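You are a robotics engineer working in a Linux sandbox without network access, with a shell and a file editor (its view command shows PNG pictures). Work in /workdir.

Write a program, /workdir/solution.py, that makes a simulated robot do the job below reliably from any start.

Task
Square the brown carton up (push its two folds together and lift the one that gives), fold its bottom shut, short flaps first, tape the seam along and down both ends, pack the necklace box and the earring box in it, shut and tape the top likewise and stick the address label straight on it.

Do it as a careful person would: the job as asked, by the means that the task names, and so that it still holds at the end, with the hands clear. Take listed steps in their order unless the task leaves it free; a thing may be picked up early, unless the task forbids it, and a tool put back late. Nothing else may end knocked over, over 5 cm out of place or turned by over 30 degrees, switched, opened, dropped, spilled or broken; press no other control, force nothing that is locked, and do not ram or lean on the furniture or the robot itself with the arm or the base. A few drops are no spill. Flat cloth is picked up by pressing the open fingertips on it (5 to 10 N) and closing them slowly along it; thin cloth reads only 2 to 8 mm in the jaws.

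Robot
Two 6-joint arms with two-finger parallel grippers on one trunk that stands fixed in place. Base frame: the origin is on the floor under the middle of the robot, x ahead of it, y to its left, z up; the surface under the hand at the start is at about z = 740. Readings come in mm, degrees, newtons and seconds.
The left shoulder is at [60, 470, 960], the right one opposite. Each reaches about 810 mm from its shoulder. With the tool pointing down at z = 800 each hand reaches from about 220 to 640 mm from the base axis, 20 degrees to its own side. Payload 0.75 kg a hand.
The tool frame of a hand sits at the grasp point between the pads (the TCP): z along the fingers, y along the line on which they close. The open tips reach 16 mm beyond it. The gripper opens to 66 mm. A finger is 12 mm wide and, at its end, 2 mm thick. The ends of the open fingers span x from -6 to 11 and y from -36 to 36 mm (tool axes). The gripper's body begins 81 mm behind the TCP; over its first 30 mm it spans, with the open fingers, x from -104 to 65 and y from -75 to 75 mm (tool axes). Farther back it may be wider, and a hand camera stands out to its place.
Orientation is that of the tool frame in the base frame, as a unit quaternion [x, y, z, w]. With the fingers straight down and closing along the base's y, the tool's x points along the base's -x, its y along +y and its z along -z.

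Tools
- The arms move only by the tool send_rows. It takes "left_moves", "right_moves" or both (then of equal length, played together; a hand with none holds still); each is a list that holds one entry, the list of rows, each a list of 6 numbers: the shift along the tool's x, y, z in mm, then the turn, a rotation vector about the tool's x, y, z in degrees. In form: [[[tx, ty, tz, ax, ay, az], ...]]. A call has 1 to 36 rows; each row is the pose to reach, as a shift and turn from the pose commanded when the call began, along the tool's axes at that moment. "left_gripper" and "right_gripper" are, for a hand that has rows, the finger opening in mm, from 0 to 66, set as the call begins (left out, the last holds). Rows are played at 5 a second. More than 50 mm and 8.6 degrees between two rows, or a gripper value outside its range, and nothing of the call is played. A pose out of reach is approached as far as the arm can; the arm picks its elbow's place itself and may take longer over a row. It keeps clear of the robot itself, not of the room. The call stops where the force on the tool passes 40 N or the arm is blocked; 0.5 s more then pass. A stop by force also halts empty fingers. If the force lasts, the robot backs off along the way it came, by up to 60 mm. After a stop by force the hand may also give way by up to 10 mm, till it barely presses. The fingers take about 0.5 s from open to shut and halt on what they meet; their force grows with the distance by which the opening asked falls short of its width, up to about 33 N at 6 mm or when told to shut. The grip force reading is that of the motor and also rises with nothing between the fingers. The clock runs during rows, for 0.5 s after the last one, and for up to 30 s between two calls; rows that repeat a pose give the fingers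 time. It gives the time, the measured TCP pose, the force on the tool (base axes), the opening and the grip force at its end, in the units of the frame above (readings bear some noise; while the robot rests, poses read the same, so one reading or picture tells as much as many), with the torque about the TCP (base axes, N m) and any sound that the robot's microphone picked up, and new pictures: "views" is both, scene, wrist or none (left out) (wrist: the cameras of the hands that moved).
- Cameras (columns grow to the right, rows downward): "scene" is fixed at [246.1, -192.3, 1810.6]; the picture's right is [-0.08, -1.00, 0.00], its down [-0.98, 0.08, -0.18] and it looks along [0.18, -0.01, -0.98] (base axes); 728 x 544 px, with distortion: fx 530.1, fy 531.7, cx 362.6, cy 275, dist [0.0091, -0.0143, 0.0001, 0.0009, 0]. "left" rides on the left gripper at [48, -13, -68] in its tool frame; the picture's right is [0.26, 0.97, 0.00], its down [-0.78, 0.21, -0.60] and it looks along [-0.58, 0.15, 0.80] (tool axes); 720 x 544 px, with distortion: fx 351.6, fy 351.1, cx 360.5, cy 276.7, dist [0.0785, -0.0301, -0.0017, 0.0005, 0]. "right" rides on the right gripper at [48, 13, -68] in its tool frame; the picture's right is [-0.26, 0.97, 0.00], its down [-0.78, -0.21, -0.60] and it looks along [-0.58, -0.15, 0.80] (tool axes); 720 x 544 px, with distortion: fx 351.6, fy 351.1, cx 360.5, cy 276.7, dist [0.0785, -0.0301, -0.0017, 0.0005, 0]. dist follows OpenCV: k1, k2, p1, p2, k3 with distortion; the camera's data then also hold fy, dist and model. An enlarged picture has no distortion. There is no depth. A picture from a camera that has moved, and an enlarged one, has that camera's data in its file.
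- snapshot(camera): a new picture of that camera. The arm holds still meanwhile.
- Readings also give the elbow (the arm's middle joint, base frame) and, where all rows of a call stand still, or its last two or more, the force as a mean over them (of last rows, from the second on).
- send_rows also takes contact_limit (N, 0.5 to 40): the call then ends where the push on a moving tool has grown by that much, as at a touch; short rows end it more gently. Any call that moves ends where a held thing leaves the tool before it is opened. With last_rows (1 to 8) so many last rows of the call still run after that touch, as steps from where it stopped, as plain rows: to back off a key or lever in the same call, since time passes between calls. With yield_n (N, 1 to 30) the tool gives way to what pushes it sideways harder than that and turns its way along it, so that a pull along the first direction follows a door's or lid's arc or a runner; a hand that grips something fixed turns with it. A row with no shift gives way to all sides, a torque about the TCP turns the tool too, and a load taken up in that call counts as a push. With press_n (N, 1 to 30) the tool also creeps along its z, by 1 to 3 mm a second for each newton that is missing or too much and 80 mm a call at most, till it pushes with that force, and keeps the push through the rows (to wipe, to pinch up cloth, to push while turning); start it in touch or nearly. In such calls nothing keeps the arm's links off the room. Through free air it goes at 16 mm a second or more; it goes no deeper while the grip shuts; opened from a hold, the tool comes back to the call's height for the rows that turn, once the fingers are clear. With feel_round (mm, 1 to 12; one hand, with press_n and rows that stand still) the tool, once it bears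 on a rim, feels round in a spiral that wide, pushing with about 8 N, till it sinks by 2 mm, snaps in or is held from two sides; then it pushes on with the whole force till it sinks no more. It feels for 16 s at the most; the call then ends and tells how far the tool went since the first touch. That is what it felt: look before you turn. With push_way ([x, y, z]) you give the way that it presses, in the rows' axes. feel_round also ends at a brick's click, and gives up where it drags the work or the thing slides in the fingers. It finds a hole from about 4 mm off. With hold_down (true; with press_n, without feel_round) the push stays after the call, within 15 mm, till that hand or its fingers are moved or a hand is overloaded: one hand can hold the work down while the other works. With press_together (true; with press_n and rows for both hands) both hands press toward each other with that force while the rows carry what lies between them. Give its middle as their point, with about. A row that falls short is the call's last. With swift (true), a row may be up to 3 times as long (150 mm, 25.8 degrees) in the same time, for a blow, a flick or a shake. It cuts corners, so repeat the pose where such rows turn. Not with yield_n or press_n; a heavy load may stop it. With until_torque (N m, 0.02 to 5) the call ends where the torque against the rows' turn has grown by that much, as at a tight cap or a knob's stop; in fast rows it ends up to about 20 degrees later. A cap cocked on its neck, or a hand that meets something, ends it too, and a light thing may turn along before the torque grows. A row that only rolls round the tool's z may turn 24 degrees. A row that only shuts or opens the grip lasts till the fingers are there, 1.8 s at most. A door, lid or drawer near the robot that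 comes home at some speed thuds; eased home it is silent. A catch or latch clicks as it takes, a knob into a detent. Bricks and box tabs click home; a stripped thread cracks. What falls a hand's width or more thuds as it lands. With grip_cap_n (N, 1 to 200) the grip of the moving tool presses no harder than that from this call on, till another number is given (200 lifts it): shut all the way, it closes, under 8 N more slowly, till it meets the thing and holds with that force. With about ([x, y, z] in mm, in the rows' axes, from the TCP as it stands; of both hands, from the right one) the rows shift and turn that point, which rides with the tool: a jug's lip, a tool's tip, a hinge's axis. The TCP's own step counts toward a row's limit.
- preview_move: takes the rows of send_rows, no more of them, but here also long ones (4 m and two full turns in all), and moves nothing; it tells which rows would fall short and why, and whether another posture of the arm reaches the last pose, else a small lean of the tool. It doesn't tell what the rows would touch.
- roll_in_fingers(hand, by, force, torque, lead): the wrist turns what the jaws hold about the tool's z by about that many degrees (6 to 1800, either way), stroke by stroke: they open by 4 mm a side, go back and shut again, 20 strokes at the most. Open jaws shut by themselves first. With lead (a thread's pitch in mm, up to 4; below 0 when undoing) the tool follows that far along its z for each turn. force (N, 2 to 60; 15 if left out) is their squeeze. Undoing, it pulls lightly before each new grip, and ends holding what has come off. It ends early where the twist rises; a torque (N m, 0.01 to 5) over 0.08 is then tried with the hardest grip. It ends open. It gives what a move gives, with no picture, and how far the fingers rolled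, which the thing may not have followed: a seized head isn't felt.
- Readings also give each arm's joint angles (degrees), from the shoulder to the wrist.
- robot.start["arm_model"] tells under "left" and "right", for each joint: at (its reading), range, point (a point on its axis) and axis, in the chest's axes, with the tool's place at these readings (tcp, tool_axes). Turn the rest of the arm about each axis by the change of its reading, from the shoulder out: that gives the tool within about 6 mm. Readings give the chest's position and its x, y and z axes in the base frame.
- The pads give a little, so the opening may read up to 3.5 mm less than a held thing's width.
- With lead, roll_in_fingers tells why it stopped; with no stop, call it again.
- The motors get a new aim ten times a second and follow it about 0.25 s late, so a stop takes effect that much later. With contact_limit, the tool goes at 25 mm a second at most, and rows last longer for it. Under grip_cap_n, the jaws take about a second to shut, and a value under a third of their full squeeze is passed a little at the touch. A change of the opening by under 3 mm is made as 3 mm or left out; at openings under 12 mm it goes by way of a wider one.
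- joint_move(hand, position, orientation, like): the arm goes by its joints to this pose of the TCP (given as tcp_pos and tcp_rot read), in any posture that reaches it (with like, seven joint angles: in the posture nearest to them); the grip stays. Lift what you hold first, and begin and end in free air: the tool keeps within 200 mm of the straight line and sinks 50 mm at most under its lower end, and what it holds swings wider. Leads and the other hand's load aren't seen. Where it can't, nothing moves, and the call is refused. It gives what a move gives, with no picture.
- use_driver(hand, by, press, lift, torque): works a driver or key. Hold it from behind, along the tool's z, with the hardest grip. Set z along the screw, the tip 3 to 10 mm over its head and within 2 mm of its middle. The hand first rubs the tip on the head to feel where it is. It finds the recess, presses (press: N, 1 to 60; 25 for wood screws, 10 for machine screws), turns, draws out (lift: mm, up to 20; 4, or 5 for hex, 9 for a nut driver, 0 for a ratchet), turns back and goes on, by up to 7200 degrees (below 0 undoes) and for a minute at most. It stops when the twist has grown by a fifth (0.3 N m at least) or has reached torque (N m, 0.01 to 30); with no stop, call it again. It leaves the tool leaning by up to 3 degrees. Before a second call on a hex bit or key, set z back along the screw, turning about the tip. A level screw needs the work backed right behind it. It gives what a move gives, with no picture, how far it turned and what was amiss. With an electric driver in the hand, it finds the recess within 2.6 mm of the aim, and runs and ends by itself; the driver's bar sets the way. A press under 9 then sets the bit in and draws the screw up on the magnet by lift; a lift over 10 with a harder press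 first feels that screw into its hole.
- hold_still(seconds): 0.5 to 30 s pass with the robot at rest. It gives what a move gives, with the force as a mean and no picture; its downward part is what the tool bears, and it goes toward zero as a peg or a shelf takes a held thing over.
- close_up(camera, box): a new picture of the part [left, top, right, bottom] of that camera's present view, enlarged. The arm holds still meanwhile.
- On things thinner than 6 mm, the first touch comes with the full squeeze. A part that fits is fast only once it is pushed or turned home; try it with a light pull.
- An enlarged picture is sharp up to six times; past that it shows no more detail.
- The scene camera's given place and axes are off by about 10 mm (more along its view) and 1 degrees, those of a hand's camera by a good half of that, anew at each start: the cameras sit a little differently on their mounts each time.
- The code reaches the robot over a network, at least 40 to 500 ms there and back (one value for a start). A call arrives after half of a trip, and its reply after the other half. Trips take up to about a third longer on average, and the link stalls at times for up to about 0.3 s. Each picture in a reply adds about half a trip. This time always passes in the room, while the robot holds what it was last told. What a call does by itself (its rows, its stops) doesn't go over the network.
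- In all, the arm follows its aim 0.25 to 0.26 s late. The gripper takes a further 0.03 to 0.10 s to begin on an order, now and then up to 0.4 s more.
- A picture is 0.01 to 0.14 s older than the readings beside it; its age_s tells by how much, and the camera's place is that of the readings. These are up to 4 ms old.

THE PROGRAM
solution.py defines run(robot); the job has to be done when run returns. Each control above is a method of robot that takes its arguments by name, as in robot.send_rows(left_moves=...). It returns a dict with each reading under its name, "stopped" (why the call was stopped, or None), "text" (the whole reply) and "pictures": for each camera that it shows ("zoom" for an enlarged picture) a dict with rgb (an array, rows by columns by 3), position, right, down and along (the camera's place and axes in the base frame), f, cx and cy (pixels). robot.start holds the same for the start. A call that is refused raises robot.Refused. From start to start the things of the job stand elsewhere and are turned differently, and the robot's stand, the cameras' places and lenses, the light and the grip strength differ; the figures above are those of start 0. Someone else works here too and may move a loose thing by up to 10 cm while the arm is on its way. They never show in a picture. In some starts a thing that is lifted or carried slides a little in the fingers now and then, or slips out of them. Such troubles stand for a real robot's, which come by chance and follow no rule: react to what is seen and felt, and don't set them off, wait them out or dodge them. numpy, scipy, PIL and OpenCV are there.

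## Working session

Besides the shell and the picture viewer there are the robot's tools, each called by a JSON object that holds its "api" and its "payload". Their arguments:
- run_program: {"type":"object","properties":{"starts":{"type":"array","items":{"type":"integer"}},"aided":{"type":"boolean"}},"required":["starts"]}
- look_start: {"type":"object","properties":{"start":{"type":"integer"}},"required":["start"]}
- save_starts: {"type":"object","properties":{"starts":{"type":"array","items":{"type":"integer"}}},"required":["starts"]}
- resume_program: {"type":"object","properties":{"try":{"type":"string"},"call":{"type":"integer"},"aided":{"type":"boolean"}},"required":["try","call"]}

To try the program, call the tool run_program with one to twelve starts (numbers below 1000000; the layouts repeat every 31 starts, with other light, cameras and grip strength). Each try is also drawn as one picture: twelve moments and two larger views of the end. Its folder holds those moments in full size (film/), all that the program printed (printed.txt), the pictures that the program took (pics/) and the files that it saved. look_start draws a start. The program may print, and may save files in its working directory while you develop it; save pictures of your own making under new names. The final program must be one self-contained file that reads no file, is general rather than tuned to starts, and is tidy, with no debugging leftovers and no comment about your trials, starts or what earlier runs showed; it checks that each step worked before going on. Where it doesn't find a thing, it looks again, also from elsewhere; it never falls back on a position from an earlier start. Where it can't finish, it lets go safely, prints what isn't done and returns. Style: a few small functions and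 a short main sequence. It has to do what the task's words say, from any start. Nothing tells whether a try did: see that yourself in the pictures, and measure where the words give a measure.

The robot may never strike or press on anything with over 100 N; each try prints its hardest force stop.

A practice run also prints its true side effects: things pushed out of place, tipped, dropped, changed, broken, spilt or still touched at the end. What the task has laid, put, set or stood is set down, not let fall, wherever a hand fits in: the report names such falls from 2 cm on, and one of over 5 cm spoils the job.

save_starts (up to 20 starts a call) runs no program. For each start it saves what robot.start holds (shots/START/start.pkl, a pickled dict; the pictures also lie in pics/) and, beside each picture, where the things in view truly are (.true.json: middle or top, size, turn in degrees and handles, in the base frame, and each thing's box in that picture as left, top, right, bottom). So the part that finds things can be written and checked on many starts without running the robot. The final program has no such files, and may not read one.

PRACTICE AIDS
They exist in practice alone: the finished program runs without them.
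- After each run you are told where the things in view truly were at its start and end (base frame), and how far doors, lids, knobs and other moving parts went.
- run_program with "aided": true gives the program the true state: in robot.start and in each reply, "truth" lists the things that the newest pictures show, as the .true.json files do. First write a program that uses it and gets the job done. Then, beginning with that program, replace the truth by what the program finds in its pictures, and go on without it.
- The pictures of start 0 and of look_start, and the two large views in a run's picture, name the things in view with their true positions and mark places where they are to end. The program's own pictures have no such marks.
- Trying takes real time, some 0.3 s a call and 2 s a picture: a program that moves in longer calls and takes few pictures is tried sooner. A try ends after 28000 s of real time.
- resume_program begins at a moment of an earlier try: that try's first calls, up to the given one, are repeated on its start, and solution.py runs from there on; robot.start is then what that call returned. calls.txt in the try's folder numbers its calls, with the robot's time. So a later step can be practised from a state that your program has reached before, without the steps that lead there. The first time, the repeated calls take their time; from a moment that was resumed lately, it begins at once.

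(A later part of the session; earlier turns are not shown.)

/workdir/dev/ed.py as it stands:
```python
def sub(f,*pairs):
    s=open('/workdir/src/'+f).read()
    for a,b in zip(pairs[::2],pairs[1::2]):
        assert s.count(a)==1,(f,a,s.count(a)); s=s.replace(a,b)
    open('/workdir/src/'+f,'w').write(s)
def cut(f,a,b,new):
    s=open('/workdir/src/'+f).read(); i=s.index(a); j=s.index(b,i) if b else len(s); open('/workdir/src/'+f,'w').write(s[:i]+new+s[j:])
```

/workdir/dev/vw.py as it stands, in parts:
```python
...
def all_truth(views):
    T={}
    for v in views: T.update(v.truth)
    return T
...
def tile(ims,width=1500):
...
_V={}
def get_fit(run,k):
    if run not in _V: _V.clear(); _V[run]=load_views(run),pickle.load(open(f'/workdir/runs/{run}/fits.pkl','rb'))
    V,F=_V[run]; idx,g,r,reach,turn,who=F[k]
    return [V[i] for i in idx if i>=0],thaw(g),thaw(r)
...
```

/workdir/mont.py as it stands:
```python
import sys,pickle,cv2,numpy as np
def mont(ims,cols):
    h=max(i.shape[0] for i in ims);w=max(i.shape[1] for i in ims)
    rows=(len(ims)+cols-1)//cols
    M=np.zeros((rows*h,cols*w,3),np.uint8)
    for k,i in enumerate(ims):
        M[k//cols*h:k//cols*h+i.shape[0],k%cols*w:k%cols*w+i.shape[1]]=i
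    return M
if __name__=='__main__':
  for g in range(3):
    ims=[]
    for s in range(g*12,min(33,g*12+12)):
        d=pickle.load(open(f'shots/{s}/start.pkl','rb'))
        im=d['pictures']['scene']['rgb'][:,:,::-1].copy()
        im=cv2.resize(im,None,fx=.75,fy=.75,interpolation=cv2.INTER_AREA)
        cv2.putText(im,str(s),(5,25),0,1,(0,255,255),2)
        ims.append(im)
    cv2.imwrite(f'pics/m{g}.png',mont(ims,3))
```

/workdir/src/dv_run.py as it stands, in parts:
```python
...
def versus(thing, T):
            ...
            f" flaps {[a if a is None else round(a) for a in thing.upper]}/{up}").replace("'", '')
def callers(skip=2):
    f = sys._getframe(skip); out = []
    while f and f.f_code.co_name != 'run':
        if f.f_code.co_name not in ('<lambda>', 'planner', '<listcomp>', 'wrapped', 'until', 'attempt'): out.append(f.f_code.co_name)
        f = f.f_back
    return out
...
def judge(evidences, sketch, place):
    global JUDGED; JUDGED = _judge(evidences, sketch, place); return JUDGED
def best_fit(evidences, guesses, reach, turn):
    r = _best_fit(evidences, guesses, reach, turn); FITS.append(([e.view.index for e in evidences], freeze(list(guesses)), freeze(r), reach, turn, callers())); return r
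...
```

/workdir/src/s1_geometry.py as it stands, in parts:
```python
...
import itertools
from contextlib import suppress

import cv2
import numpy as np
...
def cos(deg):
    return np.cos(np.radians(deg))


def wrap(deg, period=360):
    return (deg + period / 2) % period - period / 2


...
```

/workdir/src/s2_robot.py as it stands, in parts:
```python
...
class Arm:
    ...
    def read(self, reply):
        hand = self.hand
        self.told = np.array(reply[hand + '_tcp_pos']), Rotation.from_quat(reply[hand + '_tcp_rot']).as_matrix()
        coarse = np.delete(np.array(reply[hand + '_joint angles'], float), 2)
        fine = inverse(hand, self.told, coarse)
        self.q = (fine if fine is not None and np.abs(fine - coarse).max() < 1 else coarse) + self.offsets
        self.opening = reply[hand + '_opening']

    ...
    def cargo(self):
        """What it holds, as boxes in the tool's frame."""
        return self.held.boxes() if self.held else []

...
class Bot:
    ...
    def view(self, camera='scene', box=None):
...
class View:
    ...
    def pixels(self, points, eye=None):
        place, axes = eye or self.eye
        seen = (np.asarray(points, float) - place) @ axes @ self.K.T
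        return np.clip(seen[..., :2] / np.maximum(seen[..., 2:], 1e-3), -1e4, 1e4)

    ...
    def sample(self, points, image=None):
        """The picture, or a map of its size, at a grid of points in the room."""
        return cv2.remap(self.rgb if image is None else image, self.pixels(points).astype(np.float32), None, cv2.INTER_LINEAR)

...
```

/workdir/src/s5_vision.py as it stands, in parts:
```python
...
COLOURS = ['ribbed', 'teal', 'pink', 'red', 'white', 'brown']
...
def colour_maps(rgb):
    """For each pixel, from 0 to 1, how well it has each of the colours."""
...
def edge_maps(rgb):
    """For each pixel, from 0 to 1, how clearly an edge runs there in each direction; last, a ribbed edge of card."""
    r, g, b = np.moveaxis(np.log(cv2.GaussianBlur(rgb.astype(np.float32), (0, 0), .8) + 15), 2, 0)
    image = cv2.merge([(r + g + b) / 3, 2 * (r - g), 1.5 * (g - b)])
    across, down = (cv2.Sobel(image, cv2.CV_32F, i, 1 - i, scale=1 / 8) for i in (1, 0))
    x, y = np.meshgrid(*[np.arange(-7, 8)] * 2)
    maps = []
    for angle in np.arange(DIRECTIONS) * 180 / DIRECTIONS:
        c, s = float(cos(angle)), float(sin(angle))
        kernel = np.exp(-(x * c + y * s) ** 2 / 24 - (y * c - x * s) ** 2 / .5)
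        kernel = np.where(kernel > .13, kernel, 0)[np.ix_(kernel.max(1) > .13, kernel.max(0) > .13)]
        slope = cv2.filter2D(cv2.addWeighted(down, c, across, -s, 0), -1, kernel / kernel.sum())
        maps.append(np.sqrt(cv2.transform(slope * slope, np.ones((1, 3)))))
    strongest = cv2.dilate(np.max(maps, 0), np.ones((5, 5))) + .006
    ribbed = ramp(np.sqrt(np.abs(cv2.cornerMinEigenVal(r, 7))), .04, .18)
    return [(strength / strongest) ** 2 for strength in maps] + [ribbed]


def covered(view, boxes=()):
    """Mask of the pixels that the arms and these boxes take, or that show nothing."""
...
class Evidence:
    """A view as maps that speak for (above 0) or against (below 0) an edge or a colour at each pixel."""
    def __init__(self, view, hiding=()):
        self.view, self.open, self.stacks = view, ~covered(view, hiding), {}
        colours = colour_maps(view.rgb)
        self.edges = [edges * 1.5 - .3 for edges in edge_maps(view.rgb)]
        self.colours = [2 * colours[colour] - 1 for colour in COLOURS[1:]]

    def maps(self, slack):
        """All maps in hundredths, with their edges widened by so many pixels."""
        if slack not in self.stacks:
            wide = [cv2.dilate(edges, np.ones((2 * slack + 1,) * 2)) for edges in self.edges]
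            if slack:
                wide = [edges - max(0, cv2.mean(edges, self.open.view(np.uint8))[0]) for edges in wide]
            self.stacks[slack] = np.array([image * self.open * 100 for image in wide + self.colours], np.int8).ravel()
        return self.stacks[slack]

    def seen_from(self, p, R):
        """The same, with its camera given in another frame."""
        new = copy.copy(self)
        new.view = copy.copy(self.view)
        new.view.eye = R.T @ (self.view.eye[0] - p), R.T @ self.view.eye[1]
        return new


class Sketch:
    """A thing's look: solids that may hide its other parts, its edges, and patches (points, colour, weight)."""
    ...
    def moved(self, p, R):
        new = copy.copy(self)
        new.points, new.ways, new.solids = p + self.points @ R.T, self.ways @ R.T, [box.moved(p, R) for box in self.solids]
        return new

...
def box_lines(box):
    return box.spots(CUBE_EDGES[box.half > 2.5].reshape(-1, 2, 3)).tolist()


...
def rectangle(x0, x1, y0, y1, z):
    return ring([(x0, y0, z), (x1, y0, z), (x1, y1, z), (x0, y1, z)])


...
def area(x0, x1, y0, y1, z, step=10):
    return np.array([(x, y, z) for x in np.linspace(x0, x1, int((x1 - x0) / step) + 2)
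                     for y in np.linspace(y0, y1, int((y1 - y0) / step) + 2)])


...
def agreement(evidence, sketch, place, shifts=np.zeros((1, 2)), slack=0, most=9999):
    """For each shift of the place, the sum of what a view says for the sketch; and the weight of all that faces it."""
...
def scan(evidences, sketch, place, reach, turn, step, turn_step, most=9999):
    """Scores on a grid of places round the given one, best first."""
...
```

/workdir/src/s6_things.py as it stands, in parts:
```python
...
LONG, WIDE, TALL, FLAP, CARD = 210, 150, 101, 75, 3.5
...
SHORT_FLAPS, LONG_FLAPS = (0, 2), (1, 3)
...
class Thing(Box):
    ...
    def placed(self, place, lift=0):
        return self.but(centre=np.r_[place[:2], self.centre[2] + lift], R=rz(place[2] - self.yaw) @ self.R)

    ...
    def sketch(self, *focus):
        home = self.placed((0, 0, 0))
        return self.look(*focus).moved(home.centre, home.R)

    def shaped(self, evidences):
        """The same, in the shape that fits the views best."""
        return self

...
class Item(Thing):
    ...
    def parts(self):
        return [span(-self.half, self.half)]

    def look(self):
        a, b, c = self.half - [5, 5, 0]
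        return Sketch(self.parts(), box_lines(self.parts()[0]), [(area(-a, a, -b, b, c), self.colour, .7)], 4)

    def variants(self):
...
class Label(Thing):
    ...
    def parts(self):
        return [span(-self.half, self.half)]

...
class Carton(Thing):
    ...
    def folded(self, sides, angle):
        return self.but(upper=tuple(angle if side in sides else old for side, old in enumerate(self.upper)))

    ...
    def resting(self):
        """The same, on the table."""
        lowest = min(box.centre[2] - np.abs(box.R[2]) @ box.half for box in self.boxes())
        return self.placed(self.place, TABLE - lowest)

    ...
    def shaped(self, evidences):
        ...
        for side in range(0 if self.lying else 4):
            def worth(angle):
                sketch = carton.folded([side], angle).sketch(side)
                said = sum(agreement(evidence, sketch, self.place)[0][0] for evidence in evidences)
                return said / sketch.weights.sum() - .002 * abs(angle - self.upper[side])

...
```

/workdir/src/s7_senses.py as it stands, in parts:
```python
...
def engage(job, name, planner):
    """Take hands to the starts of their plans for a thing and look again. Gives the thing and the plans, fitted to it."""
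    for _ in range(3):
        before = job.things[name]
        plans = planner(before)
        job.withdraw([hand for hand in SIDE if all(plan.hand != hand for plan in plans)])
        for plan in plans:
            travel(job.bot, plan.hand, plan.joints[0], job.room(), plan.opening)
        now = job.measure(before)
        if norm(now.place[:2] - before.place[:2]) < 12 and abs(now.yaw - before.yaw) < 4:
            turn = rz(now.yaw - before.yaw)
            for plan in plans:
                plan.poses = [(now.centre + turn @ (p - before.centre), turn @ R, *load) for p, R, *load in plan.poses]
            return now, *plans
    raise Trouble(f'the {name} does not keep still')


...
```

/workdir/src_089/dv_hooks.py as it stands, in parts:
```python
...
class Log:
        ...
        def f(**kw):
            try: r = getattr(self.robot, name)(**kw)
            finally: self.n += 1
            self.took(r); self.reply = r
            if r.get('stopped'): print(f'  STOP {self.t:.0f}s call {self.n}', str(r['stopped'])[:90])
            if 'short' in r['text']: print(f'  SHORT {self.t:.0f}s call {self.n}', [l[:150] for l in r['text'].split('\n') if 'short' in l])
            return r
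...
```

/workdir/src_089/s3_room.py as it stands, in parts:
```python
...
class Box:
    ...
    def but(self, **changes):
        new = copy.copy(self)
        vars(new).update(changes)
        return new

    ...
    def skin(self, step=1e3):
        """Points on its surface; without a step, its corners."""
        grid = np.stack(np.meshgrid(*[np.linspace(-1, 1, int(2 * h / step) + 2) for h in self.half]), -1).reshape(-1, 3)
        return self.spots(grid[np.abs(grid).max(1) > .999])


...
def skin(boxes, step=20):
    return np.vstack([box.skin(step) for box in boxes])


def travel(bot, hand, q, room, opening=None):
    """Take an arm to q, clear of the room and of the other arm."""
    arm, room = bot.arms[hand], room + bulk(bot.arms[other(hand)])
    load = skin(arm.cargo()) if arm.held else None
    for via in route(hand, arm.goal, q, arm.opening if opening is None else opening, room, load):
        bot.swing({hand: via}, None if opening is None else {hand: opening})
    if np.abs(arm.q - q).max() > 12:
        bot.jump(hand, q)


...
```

View /workdir/pics/a.png

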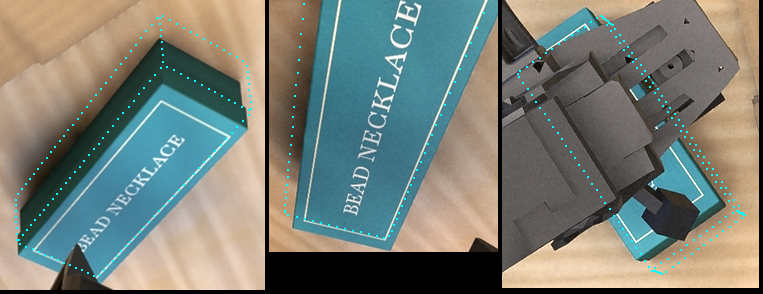

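```bash
cd /workdir && grep -hE "earrin|neckla" runs/090_start9/log.txt | sed 's/  */ /g' | cut -c1-110 | head -12; for s in 7 13 5 0 11 21 2; do echo -n "$s: "; grep -h "PICK_ITEM" runs/090_start$s/log.txt | cut -d' ' -f4 | tr '\n' ' '; echo; done; python3 - <<'E'
exec(open('/workdir/dev/vw.py').read())
ims=[]
for run,ks in (('090_start0',(12,20)),('090_start9',None),('090_start21',None)):
    get_fit(run,0); F=_V[run][1]
    ks=ks or [k for k,f in enumerate(F) if f[5][:3]==['measure','_logged_measure','engage'] and 'pick_item' in f[5] or 'pick_item' in f[5]][:2]
    for k in ks:
        vs,g,r=get_fit(run,k); v=[v for v in vs if v.camera=='left'][0]
        xs=np.arange(-r.half[0]-6,r.half[0]+6,.4); ys=np.arange(-31,31,.4)
        P=np.stack(np.broadcast_arrays(xs[None],ys[:,None],r.half[2]),-1)
        im=v.sample(r.centre+P@r.R.T)[...,::-1].copy()
        for x in range(0,int(2*r.half[0])+1,5): cv2.line(im,(int((x+6)/.4),0),(int((x+6)/.4),8),(0,255,255),1)
        for y in range(0,51,5): cv2.line(im,(0,int((y+6)/.4)),(8,int((y+6)/.4)),(0,255,255),1)
        ims.append(im)
tile(ims,1100)
E
```

```text
52 116s F5 search<survey neckla [385. 225. 43.] q0.91 s2.0 rs err [ 3.5 2.1 -0. ]
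58 116s F7 search<survey earrin [423. 62. 16.] q0.51 s2.6 rls err [ 1.6 -0. 1.1]
64 116s PICK_ITEM necklace box
68 194s F10 engage<pick_item neckla [384. 226. 43.] q0.95 s1.7 rls err [ 2.4 2.7 -0. ]
84 223s F11 leave<set_item_down neckla [417. 209. 0.] q0.83 s2.0 rs err [ 1.6 -0.8 0.5]
84 223s PICK_ITEM earring box
88 231s F12 engage<pick_item earrin [424. 65. 15.] q0.92 s1.9 rls err [2.8 2.8 0.2]
106 266s F13 leave<set_item_down earrin [537. 213. 0.] q0.73 s2.0 rs err [1.6 2.6 0. ]
328 916s views 132 {'brown carton': ([334.0, -132.0, 866.0], -47.0, 90), 'necklace box': ([415.0, 210.0, 755.0
337 928s F44 recover neckla [416. 209. 0.] q0.88 s1.2 rs err [ 1.2 -0.6 0. ]
339 928s F45 recover earrin [536. 213. 0.] q0.78 s1.6 rs err [1.2 2.6 0. ]
373 1022s views 158 {'brown carton': ([334.0, -132.0, 866.0], -47.0, 90), 'necklace box': ([415.0, 210.0, 755.
7: necklace necklace necklace necklace 
13: earring necklace 
5: necklace 
0: earring necklace necklace 
11: necklace 
21: necklace 
2: necklace 
```

View /workdir/pics/a.png

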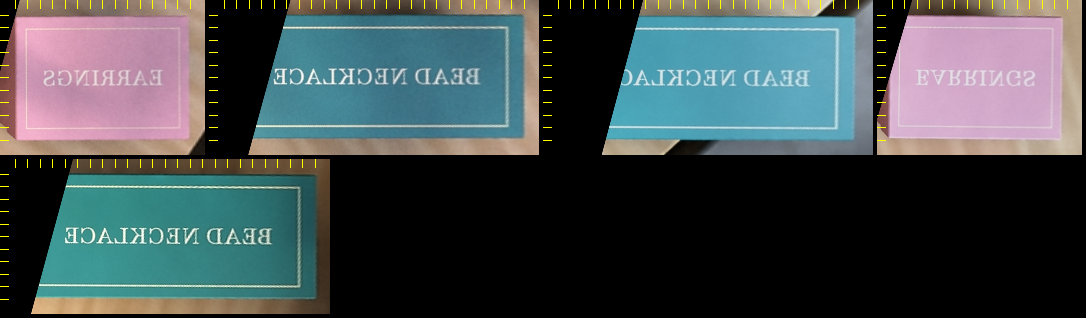

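```bash
cd /workdir && cat dev/e41.py | cut -c1-260; ls runs | grep -E "^07[2-7]" | tr '\n' ' '; for r in 073 074 075 076 077; do echo "== $r"; cut -c1-170 runs/${r}_start7/printed.txt | head -9; done
```

```text
def run(robot):
    robot=Log(robot); b=dev_load(robot,'072_start7/state_taped.pkl'); room=dev_room(TRUTH7)
    c=standing(b); y0=heading(c.R[:,0])
    def rep(t): b.look(); w=[b.truth.get(k+' wall',{}).get('centre') for k in ('left','right')]; b.brief(t); print('      walls',w)
    def way(c0,to,yaw): return [Carton(c0.c+np.r_[to-c0.c[:2],0]*k+Z*25,rz(y0+(yaw-y0)*k)) for k in (0,.33,.66,1)]
    steps=way(c,np.array([430,-60]),-90); end=Carton(steps[-1].c-25*Z,steps[-1].R)
    keys={'left':[(hd,dip,roll) for hd in (-60,-75,-90) for dip in (35,45,55) for roll in (0,180)],'right':[(hd,dip,roll) for hd in (80,95,110) for dip in (35,45,55) for roll in (0,180)]}
    plans={h:choose(h,{k:[pivot(c,h,k,z=-5,gap=30)[:2]]+[pivot(s,h,k,z=-5)[:2] for s in steps] for k in keys[h]},0,[room+s.boxes([90]*4) for s in [c]+steps]) for h in SIDE}
    for h,(k,p,q) in plans.items(): travel(b,h,q[0],room+c.boxes([90]*4),0)
    at=lambda part,**kw:{h:[pivot(s,h,k,z=-5,**kw) for s in part] for h,(k,p,q) in plans.items()}
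    b.follow(at([c],gap=3),speed=6); rep('near'); b.follow(at([c],force=12),speed=6); rep('clasp')
    b.follow(at(steps[:1],force=12),speed=5); rep('lift'); b.robot.hold_still(seconds=5); rep('5s')
    for s in steps[1:]: b.follow(at([s],force=12),speed=5); rep(round(heading(s.R[:,0])))
    b.follow(at([end],force=12),speed=5); b.follow(at([end],gap=30),speed=6); rep('free'); dev_save(b,'square')
072_start7 073_start7 074_start7 075_start7 076_start7 077_start7 == 073
   choose left [-90  35 180] score 12 [  44.   26.  112.  -87.  -36. -125.] [  33.   30.   97. -105.  -45. -111.]
   choose right [110  35   0] score 14 [  12.   48.   67.   55.   82. -115.] [  17.   31.   94.   59.   72. -121.]
560s near: [371, -131, 866] y-50 t90 bbf=90 fbf=90 lbf=91 lw=87 rbf=94 Le[-1 -1 0] Re[0 0 0]
      walls [[363.0, -2.0, 866.0], [501.0, -165.0, 866.0]]
562s clasp: [381, -134, 867] y-46 t90 bbf=90 fbf=90 lbf=91 lw=87 rbf=94 Le[-1 -4 0] Re[ 1 -4 2]
      walls [[364.0, -6.0, 867.0], [513.0, -159.0, 866.0]]
565s lift: [381, -134, 891] y-46 t92 bbf=90 fbf=90 lbf=91 lw=87 rbf=94 Le[ 0 -4 0] Re[ 1 -6 0]
      walls [[365.0, -6.0, 893.0], [512.0, -160.0, 885.0]]
565s 5s: [382, -135, 895] y-46 t93 bbf=90 fbf=90 lbf=91 lw=87 rbf=94 Le[ 0 -4 0] Re[ 1 -6 0]
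== 074
near [332.0, -60.0, 866.0] 90 tips-walls [array([-3.,  5., -5.]), array([ -1., -10.,  -5.])] F [-12.   9.   3.] [-11.  -6.   4.]
clasp [334.0, -64.0, 866.0] 90 tips-walls [array([ 5.,  5., -6.]), array([-4., -9., -5.])] F [-14.  20.   5.] [-12. -15.   3.]
(0, 0, 25, 0) [335.0, -65.0, 866.0] 90 tips-walls [array([ 5.,  4., 20.]), array([ -4., -10.,  21.])] F [-5. 13. -9.] [ -1. -12.  -8.]
(10, 0, 25, 0) [335.0, -64.0, 866.0] 90 tips-walls [array([16.,  5., 21.]), array([ 4., -9., 20.])] F [-15.  19.   3.] [-14. -13.   1.]
(20, 0, 25, 0) [335.0, -65.0, 866.0] 90 tips-walls [array([25.,  6., 21.]), array([14., -8., 21.])] F [-15.  18.   2.] [-14. -13.   1.]
(20, 0, 25, 2) [336.0, -67.0, 866.0] 90 tips-walls [array([22.,  6., 21.]), array([16., -8., 21.])] F [14.  2. -5.] [-13. -12.   2.]
(20, 0, 25, 4) [335.0, -71.0, 866.0] 90 tips-walls [array([25.,  8., 22.]), array([17., -7., 21.])] F [14.  2. -5.] [-13. -12.   2.]
(20, 0, 25, 6) [334.0, -74.0, 866.0] 90 tips-walls [array([25.,  8., 21.]), array([19., -6., 21.])] F [14.  2. -5.] [-13. -12.   1.]
(20, 0, 25, 9) [334.0, -81.0, 866.0] 90 tips-walls [array([26., 11., 21.]), array([18., -4., 21.])] F [12.  2. -4.] [-12. -12.   1.]
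== 075
clasp 12 [332.0, -64.0, 866.0] 90 tips-walls [array([ 7.,  4., -5.]), array([-3., -9., -5.])] F [-15.  21.   4.] [-12. -16.   3.]
(8, 0, 0, 0) [332.0, -65.0, 866.0] 90 tips-walls [array([15.,  5., -4.]), array([ 5., -9., -4.])] F [-15.  17.   2.] [-11. -12.   2.]
(16, 0, 0, 0) [332.0, -65.0, 866.0] 90 tips-walls [array([23.,  6., -4.]), array([13., -8., -5.])] F [-15.  18.   4.] [-13. -12.   2.]
(16, 0, 4, 0) [332.0, -65.0, 866.0] 90 tips-walls [array([23.,  6., -1.]), array([14., -8., -1.])] F [-5. 12. -8.] [ -2. -10.  -8.]
(16, 0, 8, 0) [333.0, -66.0, 866.0] 90 tips-walls [array([25.,  6.,  6.]), array([15., -8.,  4.])] F [ 2.  9. -8.] [ 1. -9. -6.]
(16, 0, 14, 0) [333.0, -66.0, 866.0] 90 tips-walls [array([25.,  6., 12.]), array([15., -8., 11.])] F [ 0.  9. -7.] [-1. -8. -7.]
(16, 0, 20, 0) [333.0, -66.0, 866.0] 90 tips-walls [array([25.,  6., 17.]), array([15., -8., 17.])] F [-3.  9. -8.] [-1. -9. -8.]
clasp 6 [333.0, -68.0, 866.0] 90 tips-walls [array([ 5.,  4., -7.]), array([ -2., -10.,  -6.])] F [-13.  15.   4.] [-10. -11.   4.]
(0, 0, 5, 0) [333.0, -68.0, 866.0] 90 tips-walls [array([ 6.,  5., -2.]), array([ -2., -10.,  -1.])] F [-3.  9. -8.] [-2. -6. -8.]
== 076
{'left': (-126, 35, 180), 'right': (74, 35, 0)}
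clasp 12 [344.0, -64.0, 866.0] 90 tips-walls [array([-4.,  4., -5.]), array([-14., -11.,  -5.])] F [-21.  24.   5.] [-10. -16.   4.]
(10, 0, 0, 0) [354.0, -62.0, 867.0] 90 tips-walls [array([-4.,  4., -6.]), array([-13., -10.,  -4.])] F [-21.  21.   1.] [-10. -13.   3.]
(10, 0, 15, 0) [356.0, -62.0, 884.0] 95 tips-walls [array([-3.,  4., -5.]), array([-15., -11.,   4.])] F [-5. 14. -7.] [  2. -11.  -9.]
{'left': (-100, 60, 180), 'right': (94, 60, 0)}
clasp 12 [357.0, -66.0, 866.0] 90 tips-walls [array([ 3.,  6., -7.]), array([ -4., -11.,  -5.])] F [-13.  22.   1.] [-10. -19.   2.]
(10, 0, 0, 0) [368.0, -66.0, 867.0] 90 tips-walls [array([ 3.,  6., -8.]), array([ -4., -11.,  -6.])] F [-18.  24.  -0.] [-12. -17.  -0.]
(10, 0, 15, 0) [370.0, -67.0, 878.0] 90 tips-walls [array([ 4.,  7., -8.]), array([ -6., -12.,   1.])] F [-5. 13. -9.] [  0. -11.  -8.]
{'left': (-86, 10, 180), 'right': (94, 10, 0)}
== 077
clasp [342.0, -64.0, 866.0] 90 tips-walls [array([-3.,  4., -5.]), array([-12., -11.,  -5.])] F [-19.  23.   5.] [ -8. -16.   4.]
(-40, 35, -20, 35) [353.0, -63.0, 867.0] 90 tips-walls [array([-3.,  4., -5.]), array([-12., -10.,  -4.])] F [-21.  21.   1.] [-10. -13.   3.]
clasp [352.0, -67.0, 866.0] 90 tips-walls [array([ 5.,  6., -5.]), array([-3., -8., -4.])] F [-12.  20.   4.] [-13. -15.   4.]
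(-4, 35, 16, 35) [352.0, -67.0, 866.0] 90 tips-walls [array([-4.,  4., -4.]), array([-13., -10.,  -4.])] F [12.  1. -7.] [17. -7. -6.]
clasp [352.0, -68.0, 866.0] 90 tips-walls [array([ 6.,  4., -5.]), array([-2., -8., -5.])] F [-12.  19.   5.] [ -8. -12.   4.]
(0, 25, 0, 25) [353.0, -70.0, 866.0] 90 tips-walls [array([16.,  6., -4.]), array([ 7., -7., -4.])] F [-14.  16.   5.] [-13. -11.   4.]
clasp [354.0, -74.0, 866.0] 90 tips-walls [array([ 5.,  6., -7.]), array([ -3., -10.,  -5.])] F [-15.  22.   3.] [ -8. -14.   1.]
(0, 45, 0, 45) [354.0, -72.0, 866.0] 90 tips-walls [array([-4.,  4., -6.]), array([-11., -13.,  -5.])] F [11. -1. -5.] [18. -6. -4.]
clasp [355.0, -75.0, 866.0] 90 tips-walls [array([ 5.,  6., -5.]), array([-2., -9., -6.])] F [-16.  22.   4.] [  4. -11.   1.]
```

```bash
cd /workdir && cp -r src src_090 && cat dev/ed.py && python3 - <<'E'
exec(open('dev/ed.py').read())
sub('s5_vision','''    strongest = cv2.dilate(np.max(maps, 0), np.ones((5, 5))) + .006
''','''    strongest = cv2.dilate(reduce(np.maximum, maps), np.ones((5, 5))) + .006
''')
sub('s1_geometry','from contextlib import suppress\n','from contextlib import suppress\nfrom functools import reduce\n')
cut('s5_vision','''        self.view, self.open, self.stacks = view''','''    def seen_from(self, p, R):
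        """The same, with its camera''','''        self.view, self.open, self.stacks = view, ~covered(view, hiding), {}
        colours = colour_maps(view.rgb)
        self.edges = [(edges * 150).astype(np.uint8) for edges in edge_maps(view.rgb)]
        self.colours = [((200 * colours[colour] - 100) * self.open).astype(np.int8) for colour in COLOURS[1:]]

    def maps(self, slack):
        """All maps in hundredths, with their edges widened by so many pixels."""
        if slack not in self.stacks:
            if len(self.stacks) > 1:
                del self.stacks[next(iter(self.stacks))]
            wide = [cv2.dilate(edges, np.ones((2 * slack + 1,) * 2)) for edges in self.edges]
            usual = [max(30, int(cv2.mean(edges, self.open.view(np.uint8))[0]) * (slack > 0)) for edges in wide]
            wide = [cv2.subtract(edges, level, dtype=cv2.CV_8S) * self.open for edges, level in zip(wide, usual)]
            self.stacks[slack] = np.array(wide + self.colours).ravel()
        return self.stacks[slack]

''')
sub('s6_things','''        return Sketch(self.parts(), box_lines(self.parts()[0]), [(area(-a, a, -b, b, c), self.colour, .7)], 4)
''','''        lines = box_lines(self.parts()[0]) + rectangle(-a, a, -b, b, c)
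        return Sketch(self.parts(), lines, [(area(-a, a, -b, b, c), self.colour, .6)], 4)
''')
cut('s6_things','''    def shaped(self, evidences):
        carton = self
''','''            def worth(angle):''','''    def racked(self, shear):
        """The same at another shear. Lying, its highest wall stays over where it was."""
        shift = self.R[:, 0] * WIDE / 2 * (cos(self.shear) - cos(shear)) * self.lying
        return self.moved(shift, np.eye(3)).but(shear=shear).resting()

    def shaped(self, evidences):
        shears = set(np.clip(self.shear + np.arange(-12, 13, 2), 2, 135)) if self.lying else np.arange(81, 99, 1.5)
        cartons = [self.racked(2 if shear < 10 else shear) for shear in shears]
        rows = [scan(evidences, each.sketch(), each.place, (6, 6), 0, 1.5, 1)[0] for each in cartons]
        carton, row = max(zip(cartons, rows), key=lambda pair: pair[1][3])
        carton = carton.placed(row[:3])
        for side in () if self.lying else LONG_FLAPS if self.shut else range(4):
''')
sub('s6_things','agreement(evidence, sketch, self.place)[0][0]','agreement(evidence, sketch, carton.place)[0][0]')
sub('s3_room','''    load = skin(arm.cargo()) if arm.held else None
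''','''    load, opening = (skin(arm.cargo()), None) if arm.held else (None, opening)
''')
sub('s7_senses','abs(now.yaw - before.yaw) < 4','abs(wrap(now.yaw - before.yaw)) < 4')
E
cat > dev/ev.py <<'E'
# python3 dev/ev.py RUN [name filter] : refit logged fits with the current code
import sys,time
exec(open('/workdir/dev/vw.py').read())
src=open('/workdir/src/dv_run.py').read(); exec(src[src.index('TNAME ='):src.index('def callers')])
run=sys.argv[1]; get_fit(run,0); F=_V[run][1]; want=sys.argv[2] if len(sys.argv)>2 else 'carton'
for k,f in enumerate(F):
    vs,g,r=get_fit(run,k)
    if want not in r.name or f[5]==['seat'] or not all(v.zoom for v in vs): continue
    if k+1<len(F) and F[k+1][5]==f[5] and F[k+1][0][0]==f[0][-1]+1 and vs[-1].call+3>=_V[run][0][F[k+1][0][-1]].call and len(sys.argv)<4: continue
    if r.name=='carton': g=[x.folded((0,2),90) if x.shut else x for x in g]
    t0=time.time(); E=[Evidence(v) for v in vs]; th=best_fit(E,g,f[3],f[4]); T=all_truth(vs)
    old=versus(r,T); new=versus(th,T)
    print(k,[c for c in f[5] if 'measure' not in c][:2],'q%.2f'%judge(E,th.sketch(),th.place)[0],old[4:old.index(']')+1] if ']' in old else '','->',new,'%.0fs'%(time.time()-t0),flush=True)
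import resource; print('MB',resource.getrusage(0).ru_maxrss//1024)
E
(OMP_NUM_THREADS=1 python3 dev/ev.py 090_start5 > /tmp/e5.txt 2>&1 &) ; OMP_NUM_THREADS=1 python3 dev/ev.py 090_start2 > /tmp/e2.txt 2>&1; sleep 20; for f in /tmp/e5.txt /tmp/e2.txt; do sed -e "s/'//g; s/  */ /g; s/\[ /[/g; s/ tilt [0-9]*//; s/err //; s/engage, /e</; s/leave, /l</; s/ flaps \[0, 0, 0, 0\][^ ]* [^ ]* [^ ]* [^ ]*//; s/, /,/g" $f | cut -c1-135; done
```

```text
def sub(f,*pairs):
    s=open('/workdir/src/'+f).read()
    for a,b in zip(pairs[::2],pairs[1::2]):
        assert s.count(a)==1,(f,a,s.count(a)); s=s.replace(a,b)
    open('/workdir/src/'+f,'w').write(s)
def cut(f,a,b,new):
    s=open('/workdir/src/'+f).read(); i=s.index(a); j=s.index(b,i) if b else len(s); open('/workdir/src/'+f,'w').write(s[:i]+new+s[j:])
9 [search,survey] q0.63 [2.1 1. -0.2] -> [2.1 1. -0.2] yaw 0.4 shear 2/None 4s
14 [e<drag_flat] q0.62 [3.1 0.6 -0.3] -> [3.1 0.6 -0.3] yaw 0.5 shear 2/2.0 4s
15 [l<drag_flat] q0.43 [-0.6 -0.5 -0.2] -> [-0.6 -0.5 -0.2] yaw 0.7 shear 2/None 3s
16 [e<square_up] q0.48 [1.8 -0. -0.1] -> [1.8 -0. -0.1] yaw 0.7 shear 2/2.0 3s
17 [l<square_up] q0.33 [-3.4 -5.2 7.2] -> [-3.4 -5.2 7.2] yaw -1.7 shear 40/None 12s
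18 [e<square_up] q0.45 [-0.6 -0.8 3.1] -> [-0.6 -0.8 3.1] yaw -0.2 shear 36/32.7 4s
20 [l<square_up] q0.45 [-1.7 5.8 3.1] -> [-1.7 5.8 3.1] yaw 0.7 shear 36/None 4s
21 [e<square_up] q0.46 [-0.2 -0.1 3.1] -> [-0.2 -0.1 3.1] yaw 0.5 shear 36/32.8 4s
23 [l<square_up] q0.45 [-1.7 6.1 3.1] -> [-1.7 6.1 3.1] yaw 0.1 shear 36/None 4s
28 [e<square_up] q0.51 [1.4 0.4 -0.2] -> [1.4 0.4 -0.2] yaw -0.1 shear 33/32.9 4s
29 [l<square_up] q0.55 [-1.1 1.1 -0. ] -> [-1.1 1.1 -0. ] yaw 0.9 shear 92/None 11s
30 [e<move_by_flap] q0.61 [-1.1 0.7 -0.3] -> [-1.1 0.7 -0.3] yaw 0.7 shear 92/91.0 3s
31 [l<move_by_flap] q0.60 [3.9 -0.4 -0.5] -> [3.9 -0.4 -0.5] yaw 0.5 shear 92/89.2 flaps [0,0,-3,0]/[1,0,0,0] 4s
32 [e<move_by_flap] q0.62 [1.6 -0.9 -0.5] -> [1.6 -0.9 -0.5] yaw 0.5 shear 92/89.2 flaps [33,0,-3,0]/[1,0,0,0] 5s
33 [l<move_by_flap] q0.61 [0.7 -2.2 -0.5] -> [0.7 -2.2 -0.5] yaw -0.5 shear 92/None flaps [3,0,0,0]/[1,-,0,0] 4s
34 [e<fold_short_flaps] q0.64 [0.1 2.9 -0.5] -> [0.1 2.9 -0.5] yaw 1.0 shear 92/89.1 5s
35 [l<fold_short_flaps] q0.65 [-1.3 -2. -0.5] -> [-1.3 -2. -0.5] yaw -1.3 shear 92/None flaps [62,0,59,3]/[62,-,60,0] 4s
36 [e<crimp] q0.65 [0.6 0.5 -0.5] -> [0.6 0.5 -0.5] yaw -0.4 shear 92/89.9 flaps [62,0,59,0]/[62,0,60,0] 4s
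37 [l<crimp] q0.55 [-5.1 -4.9 -0.5] -> [-5.1 -4.9 -0.5] yaw -3.0 shear 92/None flaps [103,0,59,3]/[98,-,60,0] 4s
38 [e<crimp] q0.62 [0.2 -3.2 -0.5] -> [0.2 -3.2 -0.5] yaw 0.4 shear 92/88.3 flaps [103,0,59,0]/[98,0,60,0] 4s
39 [l<crimp] q0.52 [4.8 -7.5 -0.5] -> [4.8 -7.5 -0.5] yaw 0.3 shear 92/None flaps [103,0,94,3]/[98,-,-,0] 4s
40 [e<shut_long_flaps] q0.53 [-0.8 -3.1 -0.5] -> [-0.8 -3.1 -0.5] yaw 0.6 shear 92/87.4 flaps [127,0,97,3]/[98,0,98,0] 4s
41 [e<hold_flaps] q0.67 [-0.4 3.9 -0.5] -> [-0.4 3.9 -0.5] yaw 0.1 shear 92/87.8 flaps [90,45,105,92]/[98,44,98,90] 4s
42 [l<hold_flaps] q0.59 [-3.1 4.8 -0.5] -> [-3.1 4.8 -0.5] yaw 0.1 shear 92/87.8 flaps [90,92,90,87]/[98,90,98,90] 4s
45 [tape_far_half,shut_and_tape] q0.46 [-2.4 4.5 -0.5] -> [-3.2 4.9 -0.5] yaw 0.1 shear 92/87.8 flaps [90,92,84,78]/[98,90,98,90] 2s
46 [l<tape_far_half] q0.54 [3.6 -6.5 -0.5] -> [4.4 -7.4 -0.5] yaw -0.1 shear 92/None flaps [90,89,84,92]/[98,90,98,90] 4s
47 [e<tape_near_half] q0.54 [-1.7 4.6 -0.5] -> [-0.2 3. -0.5] yaw -0.1 shear 92/87.8 flaps [90,92,90,92]/[98,90,98,90] 2s
49 [tape_near_half,shut_and_tape] q0.57 [5. -9. -0.5] -> [-1.7 0.3 -0.5] yaw 1.9 shear 92/87.9 flaps [90,92,90,92]/[98,91,97,90] 3s
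51 [shut_and_tape] q0.51 [-0.8 2.8 -0.5] -> [-0.8 2.8 -0.5] yaw -0.0 shear 92/None flaps [90,92,130,92]/[98,-,-,90] 4s
52 [e<clasp] q0.58 [1.8 0.7 -0.5] -> [1.8 0.4 -0.5] yaw -0.0 shear 92/87.9 flaps [90,92,87,92]/[98,90,97,90] 4s
54 [l<slide_shut] q0.56 [2.9 -4.5 -0.5] -> [2.9 -4.5 -0.5] yaw 0.3 shear 92/None flaps [99,92,121,80]/[98,90,97,90] 4s
55 [e<clasp] q0.52 [1. 6.5 -0.5] -> [1. 6.5 -0.5] yaw 0.3 shear 92/87.9 flaps [90,92,87,80]/[98,90,97,90] 4s
57 [l<slide_shut] q0.57 [3.5 -4.7 -0.5] -> [3.3 -5. -0.5] yaw 0.2 shear 92/None flaps [90,89,120,80]/[98,90,97,90] 4s
58 [e<clasp] q0.50 [3.1 5.4 -0.5] -> [2.8 4.6 -0.5] yaw -0.2 shear 92/87.9 flaps [90,89,90,80]/[98,90,97,90] 3s
60 [l<slide_shut] q0.54 [2.5 -5.1 -0.5] -> [2.5 -5.5 -0.5] yaw 0.2 shear 92/None flaps [90,92,87,80]/[98,90,97,90] 3s
65 [e<clasp] q0.48 [2. 5.4 -0.5] -> [2. 5.4 -0.5] yaw -0.0 shear 92/87.9 flaps [90,92,90,92]/[98,90,97,90] 3s
9 [search,survey] q0.46 [-10.5 0.3 -0.2] -> [-10.5 0.3 -0.2] yaw -0.4 shear 2/None 4s
12 [e<drag_flat] q0.40 [-9.2 -0.7 -0.3] -> [-9.2 -0.7 -0.3] yaw -0.2 shear 2/2.0 4s
13 [l<drag_flat] q0.48 [-6.5 0.5 -0.2] -> [-6.5 0.5 -0.2] yaw -0.1 shear 2/None 3s
14 [e<square_up] q0.48 [-9.7 0.7 -0.1] -> [-9.7 0.7 -0.1] yaw 0.1 shear 2/2.0 4s
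15 [l<square_up] q0.47 [-8.5 -1. -0. ] -> [-8.5 -1. -0. ] yaw -0.0 shear 92/None 12s
16 [e<move_by_flap] q0.54 [-6. -1. -0.3] -> [-6. -1. -0.3] yaw -0.0 shear 92/90.9 4s
17 [l<move_by_flap] q0.62 [-5.8 -1.2 -0.5] -> [-5.8 -1.2 -0.5] yaw -0.5 shear 92/89.2 flaps [-3,0,0,0]/[0,0,0,1] 5s
18 [e<move_by_flap] q0.61 [-5. -1.8 -0.5] -> [-5. -1.8 -0.5] yaw 1.2 shear 90/89.2 flaps [-3,0,0,0]/[0,0,0,1] 5s
19 [l<move_by_flap] q0.56 [-7.4 1.1 -0.5] -> [-7.4 1.1 -0.5] yaw 0.2 shear 92/None flaps [-3,0,3,0]/[0,-,0,0] 5s
20 [e<fold_short_flaps] q0.56 [-5.8 -1.9 -0.5] -> [-5.8 -1.9 -0.5] yaw 0.7 shear 92/88.8 flaps [0,0,3,0]/[0,0,0,0] 4s
21 [l<fold_short_flaps] q0.64 [-7.3 -1.5 -0.5] -> [-7.3 -1.5 -0.5] yaw -0.9 shear 92/None flaps [62,0,62,0]/[60,-,62,0] 4s
22 [e<crimp] q0.67 [-7.5 -0.4 -0.5] -> [-7.5 -0.4 -0.5] yaw -0.7 shear 92/90.5 flaps [62,0,74,0]/[60,0,62,0] 4s
23 [l<crimp] q0.57 [-8.1 -2.1 -0.5] -> [-8.1 -2.1 -0.5] yaw -1.6 shear 92/None flaps [130,0,62,0]/[98,-,62,0] 4s
24 [e<crimp] q0.57 [-4.9 -2.3 -0.5] -> [-4.9 -2.3 -0.5] yaw 0.0 shear 92/88.7 flaps [100,0,53,-3]/[98,0,62,0] 4s
25 [l<crimp] q0.53 [-0.2 -5.2 -0.5] -> [-0.2 -5.2 -0.5] yaw -0.0 shear 92/None flaps [100,0,94,-3]/[98,-,-,0] 4s
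26 [e<shut_long_flaps] q0.59 [-11.6 3.5 -0.5] -> [-11.6 3.5 -0.5] yaw 0.4 shear 92/87.4 flaps [127,0,97,-3]/[98,0,99,0] 4s
27 [e<hold_flaps] q0.51 [-3.4 2.3 -0.5] -> [-3.4 2.3 -0.5] yaw -0.8 shear 92/87.6 flaps [99,45,96,92]/[98,43,98,90] 4s
28 [e<hold_flaps] q0.52 [-3.7 2.3 -0.5] -> [-3.7 2.3 -0.5] yaw -1.1 shear 92/87.6 flaps [99,45,96,92]/[98,43,98,90] 4s
29 [l<hold_flaps] q0.49 [-7.1 2.7 -0.8] -> [-7.1 2.7 -0.8] yaw -0.8 shear 92/87.6 flaps [90,92,90,87]/[98,90,98,90] 3s
32 [tape_far_half,shut_and_tape] q0.36 [-7.7 -0.1 -1.2] -> [-3.2 -5.5 -1.2] yaw -0.2 shear 92/87.5 flaps [90,92,84,92]/[98,90,98,90] 3s
33 [l<tape_far_half] q0.48 [-6.9 1.3 -0.5] -> [-6.9 1.3 -0.5] yaw -0.3 shear 92/None flaps [90,92,87,92]/[98,90,98,90] 5s
34 [e<tape_near_half] q0.52 [-15.4 -3.8 -0.5] -> [-12.2 4.1 -0.5] yaw 0.1 shear 92/87.5 flaps [93,92,90,92]/[98,90,98,90] 2s
39 [e<hold_flaps] q0.53 [-5. 5.7 -0.5] -> [-7.9 3. -0.5] yaw -0.6 shear 92/87.5 flaps [90,92,90,92]/[98,90,98,90] 4s
40 [l<hold_flaps] q0.49 [-8. 3.5 -1. ] -> [-8. 3.5 -1. ] yaw -0.2 shear 92/87.5 flaps [90,92,90,92]/[98,90,98,90] 4s
43 [tape_far_half,shut_and_tape] q0.43 [3. -12.5 -1.2] -> [-7.5 0.1 -1.2] yaw -0.4 shear 92/87.5 flaps [90,92,87,92]/[98,90,98,90] 2s
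44 [l<tape_far_half] q0.53 [-6.8 1.5 -0.5] -> [-7. 1.2 -0.5] yaw 0.1 shear 92/None flaps [90,92,87,92]/[98,90,98,90] 5s
45 [e<tape_near_half] q0.58 [-11.7 3.7 -0.5] -> [-12. 4.2 -0.5] yaw 0.3 shear 92/87.5 flaps [90,92,90,92]/[98,90,98,90] 2s
47 [tape_near_half,shut_and_tape] q0.54 [-3.9 -3.9 -0.5] -> [-3.8 -3.9 -0.5] yaw 0.4 shear 92/87.6 flaps [90,83,90,92]/[98,91,98,90] 2s
49 [shut_and_tape] q0.53 [-6.1 1.2 -0.5] -> [-6.1 1.2 -0.5] yaw 0.0 shear 92/None flaps [90,92,90,92]/[98,-,-,90] 4s
54 [e<clasp] q0.50 [-11.4 0.6 -0.5] -> [-11.4 0.6 -0.5] yaw 0.3 shear 92/87.6 flaps [90,92,87,92]/[98,91,98,90] 4s
55 [l<slide_shut] q0.52 [0.6 -5.6 -0.5] -> [0.6 -5.6 -0.5] yaw 0.8 shear 92/None flaps [90,92,90,92]/[98,90,97,90] 4s
56 [e<hold_flaps] q0.53 [-4.6 3.7 -0.5] -> [-7.8 3. -0.5] yaw 0.2 shear 92/87.6 flaps [90,92,90,92]/[98,90,97,90] 4s
57 [l<hold_flaps] q0.48 [-4.9 1.1 -0.8] -> [-4.9 1.1 -0.8] yaw -1.9 shear 92/87.6 flaps [90,92,90,92]/[98,90,97,90] 3s
60 [tape_far_half,shut_and_tape] q0.40 [2. -11.2 -1.2] -> [-4.6 -3.9 -1.2] yaw 0.2 shear 92/87.6 flaps [90,92,87,92]/[98,90,97,90] 2s
MB 647Traceback (most recent call last):
  File "<stdin>", line 2, in <module>
  File "<string>", line 2, in sub
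FileNotFoundError: [Errno 2] No such file or directory: '/workdir/src/s5_vision'
```

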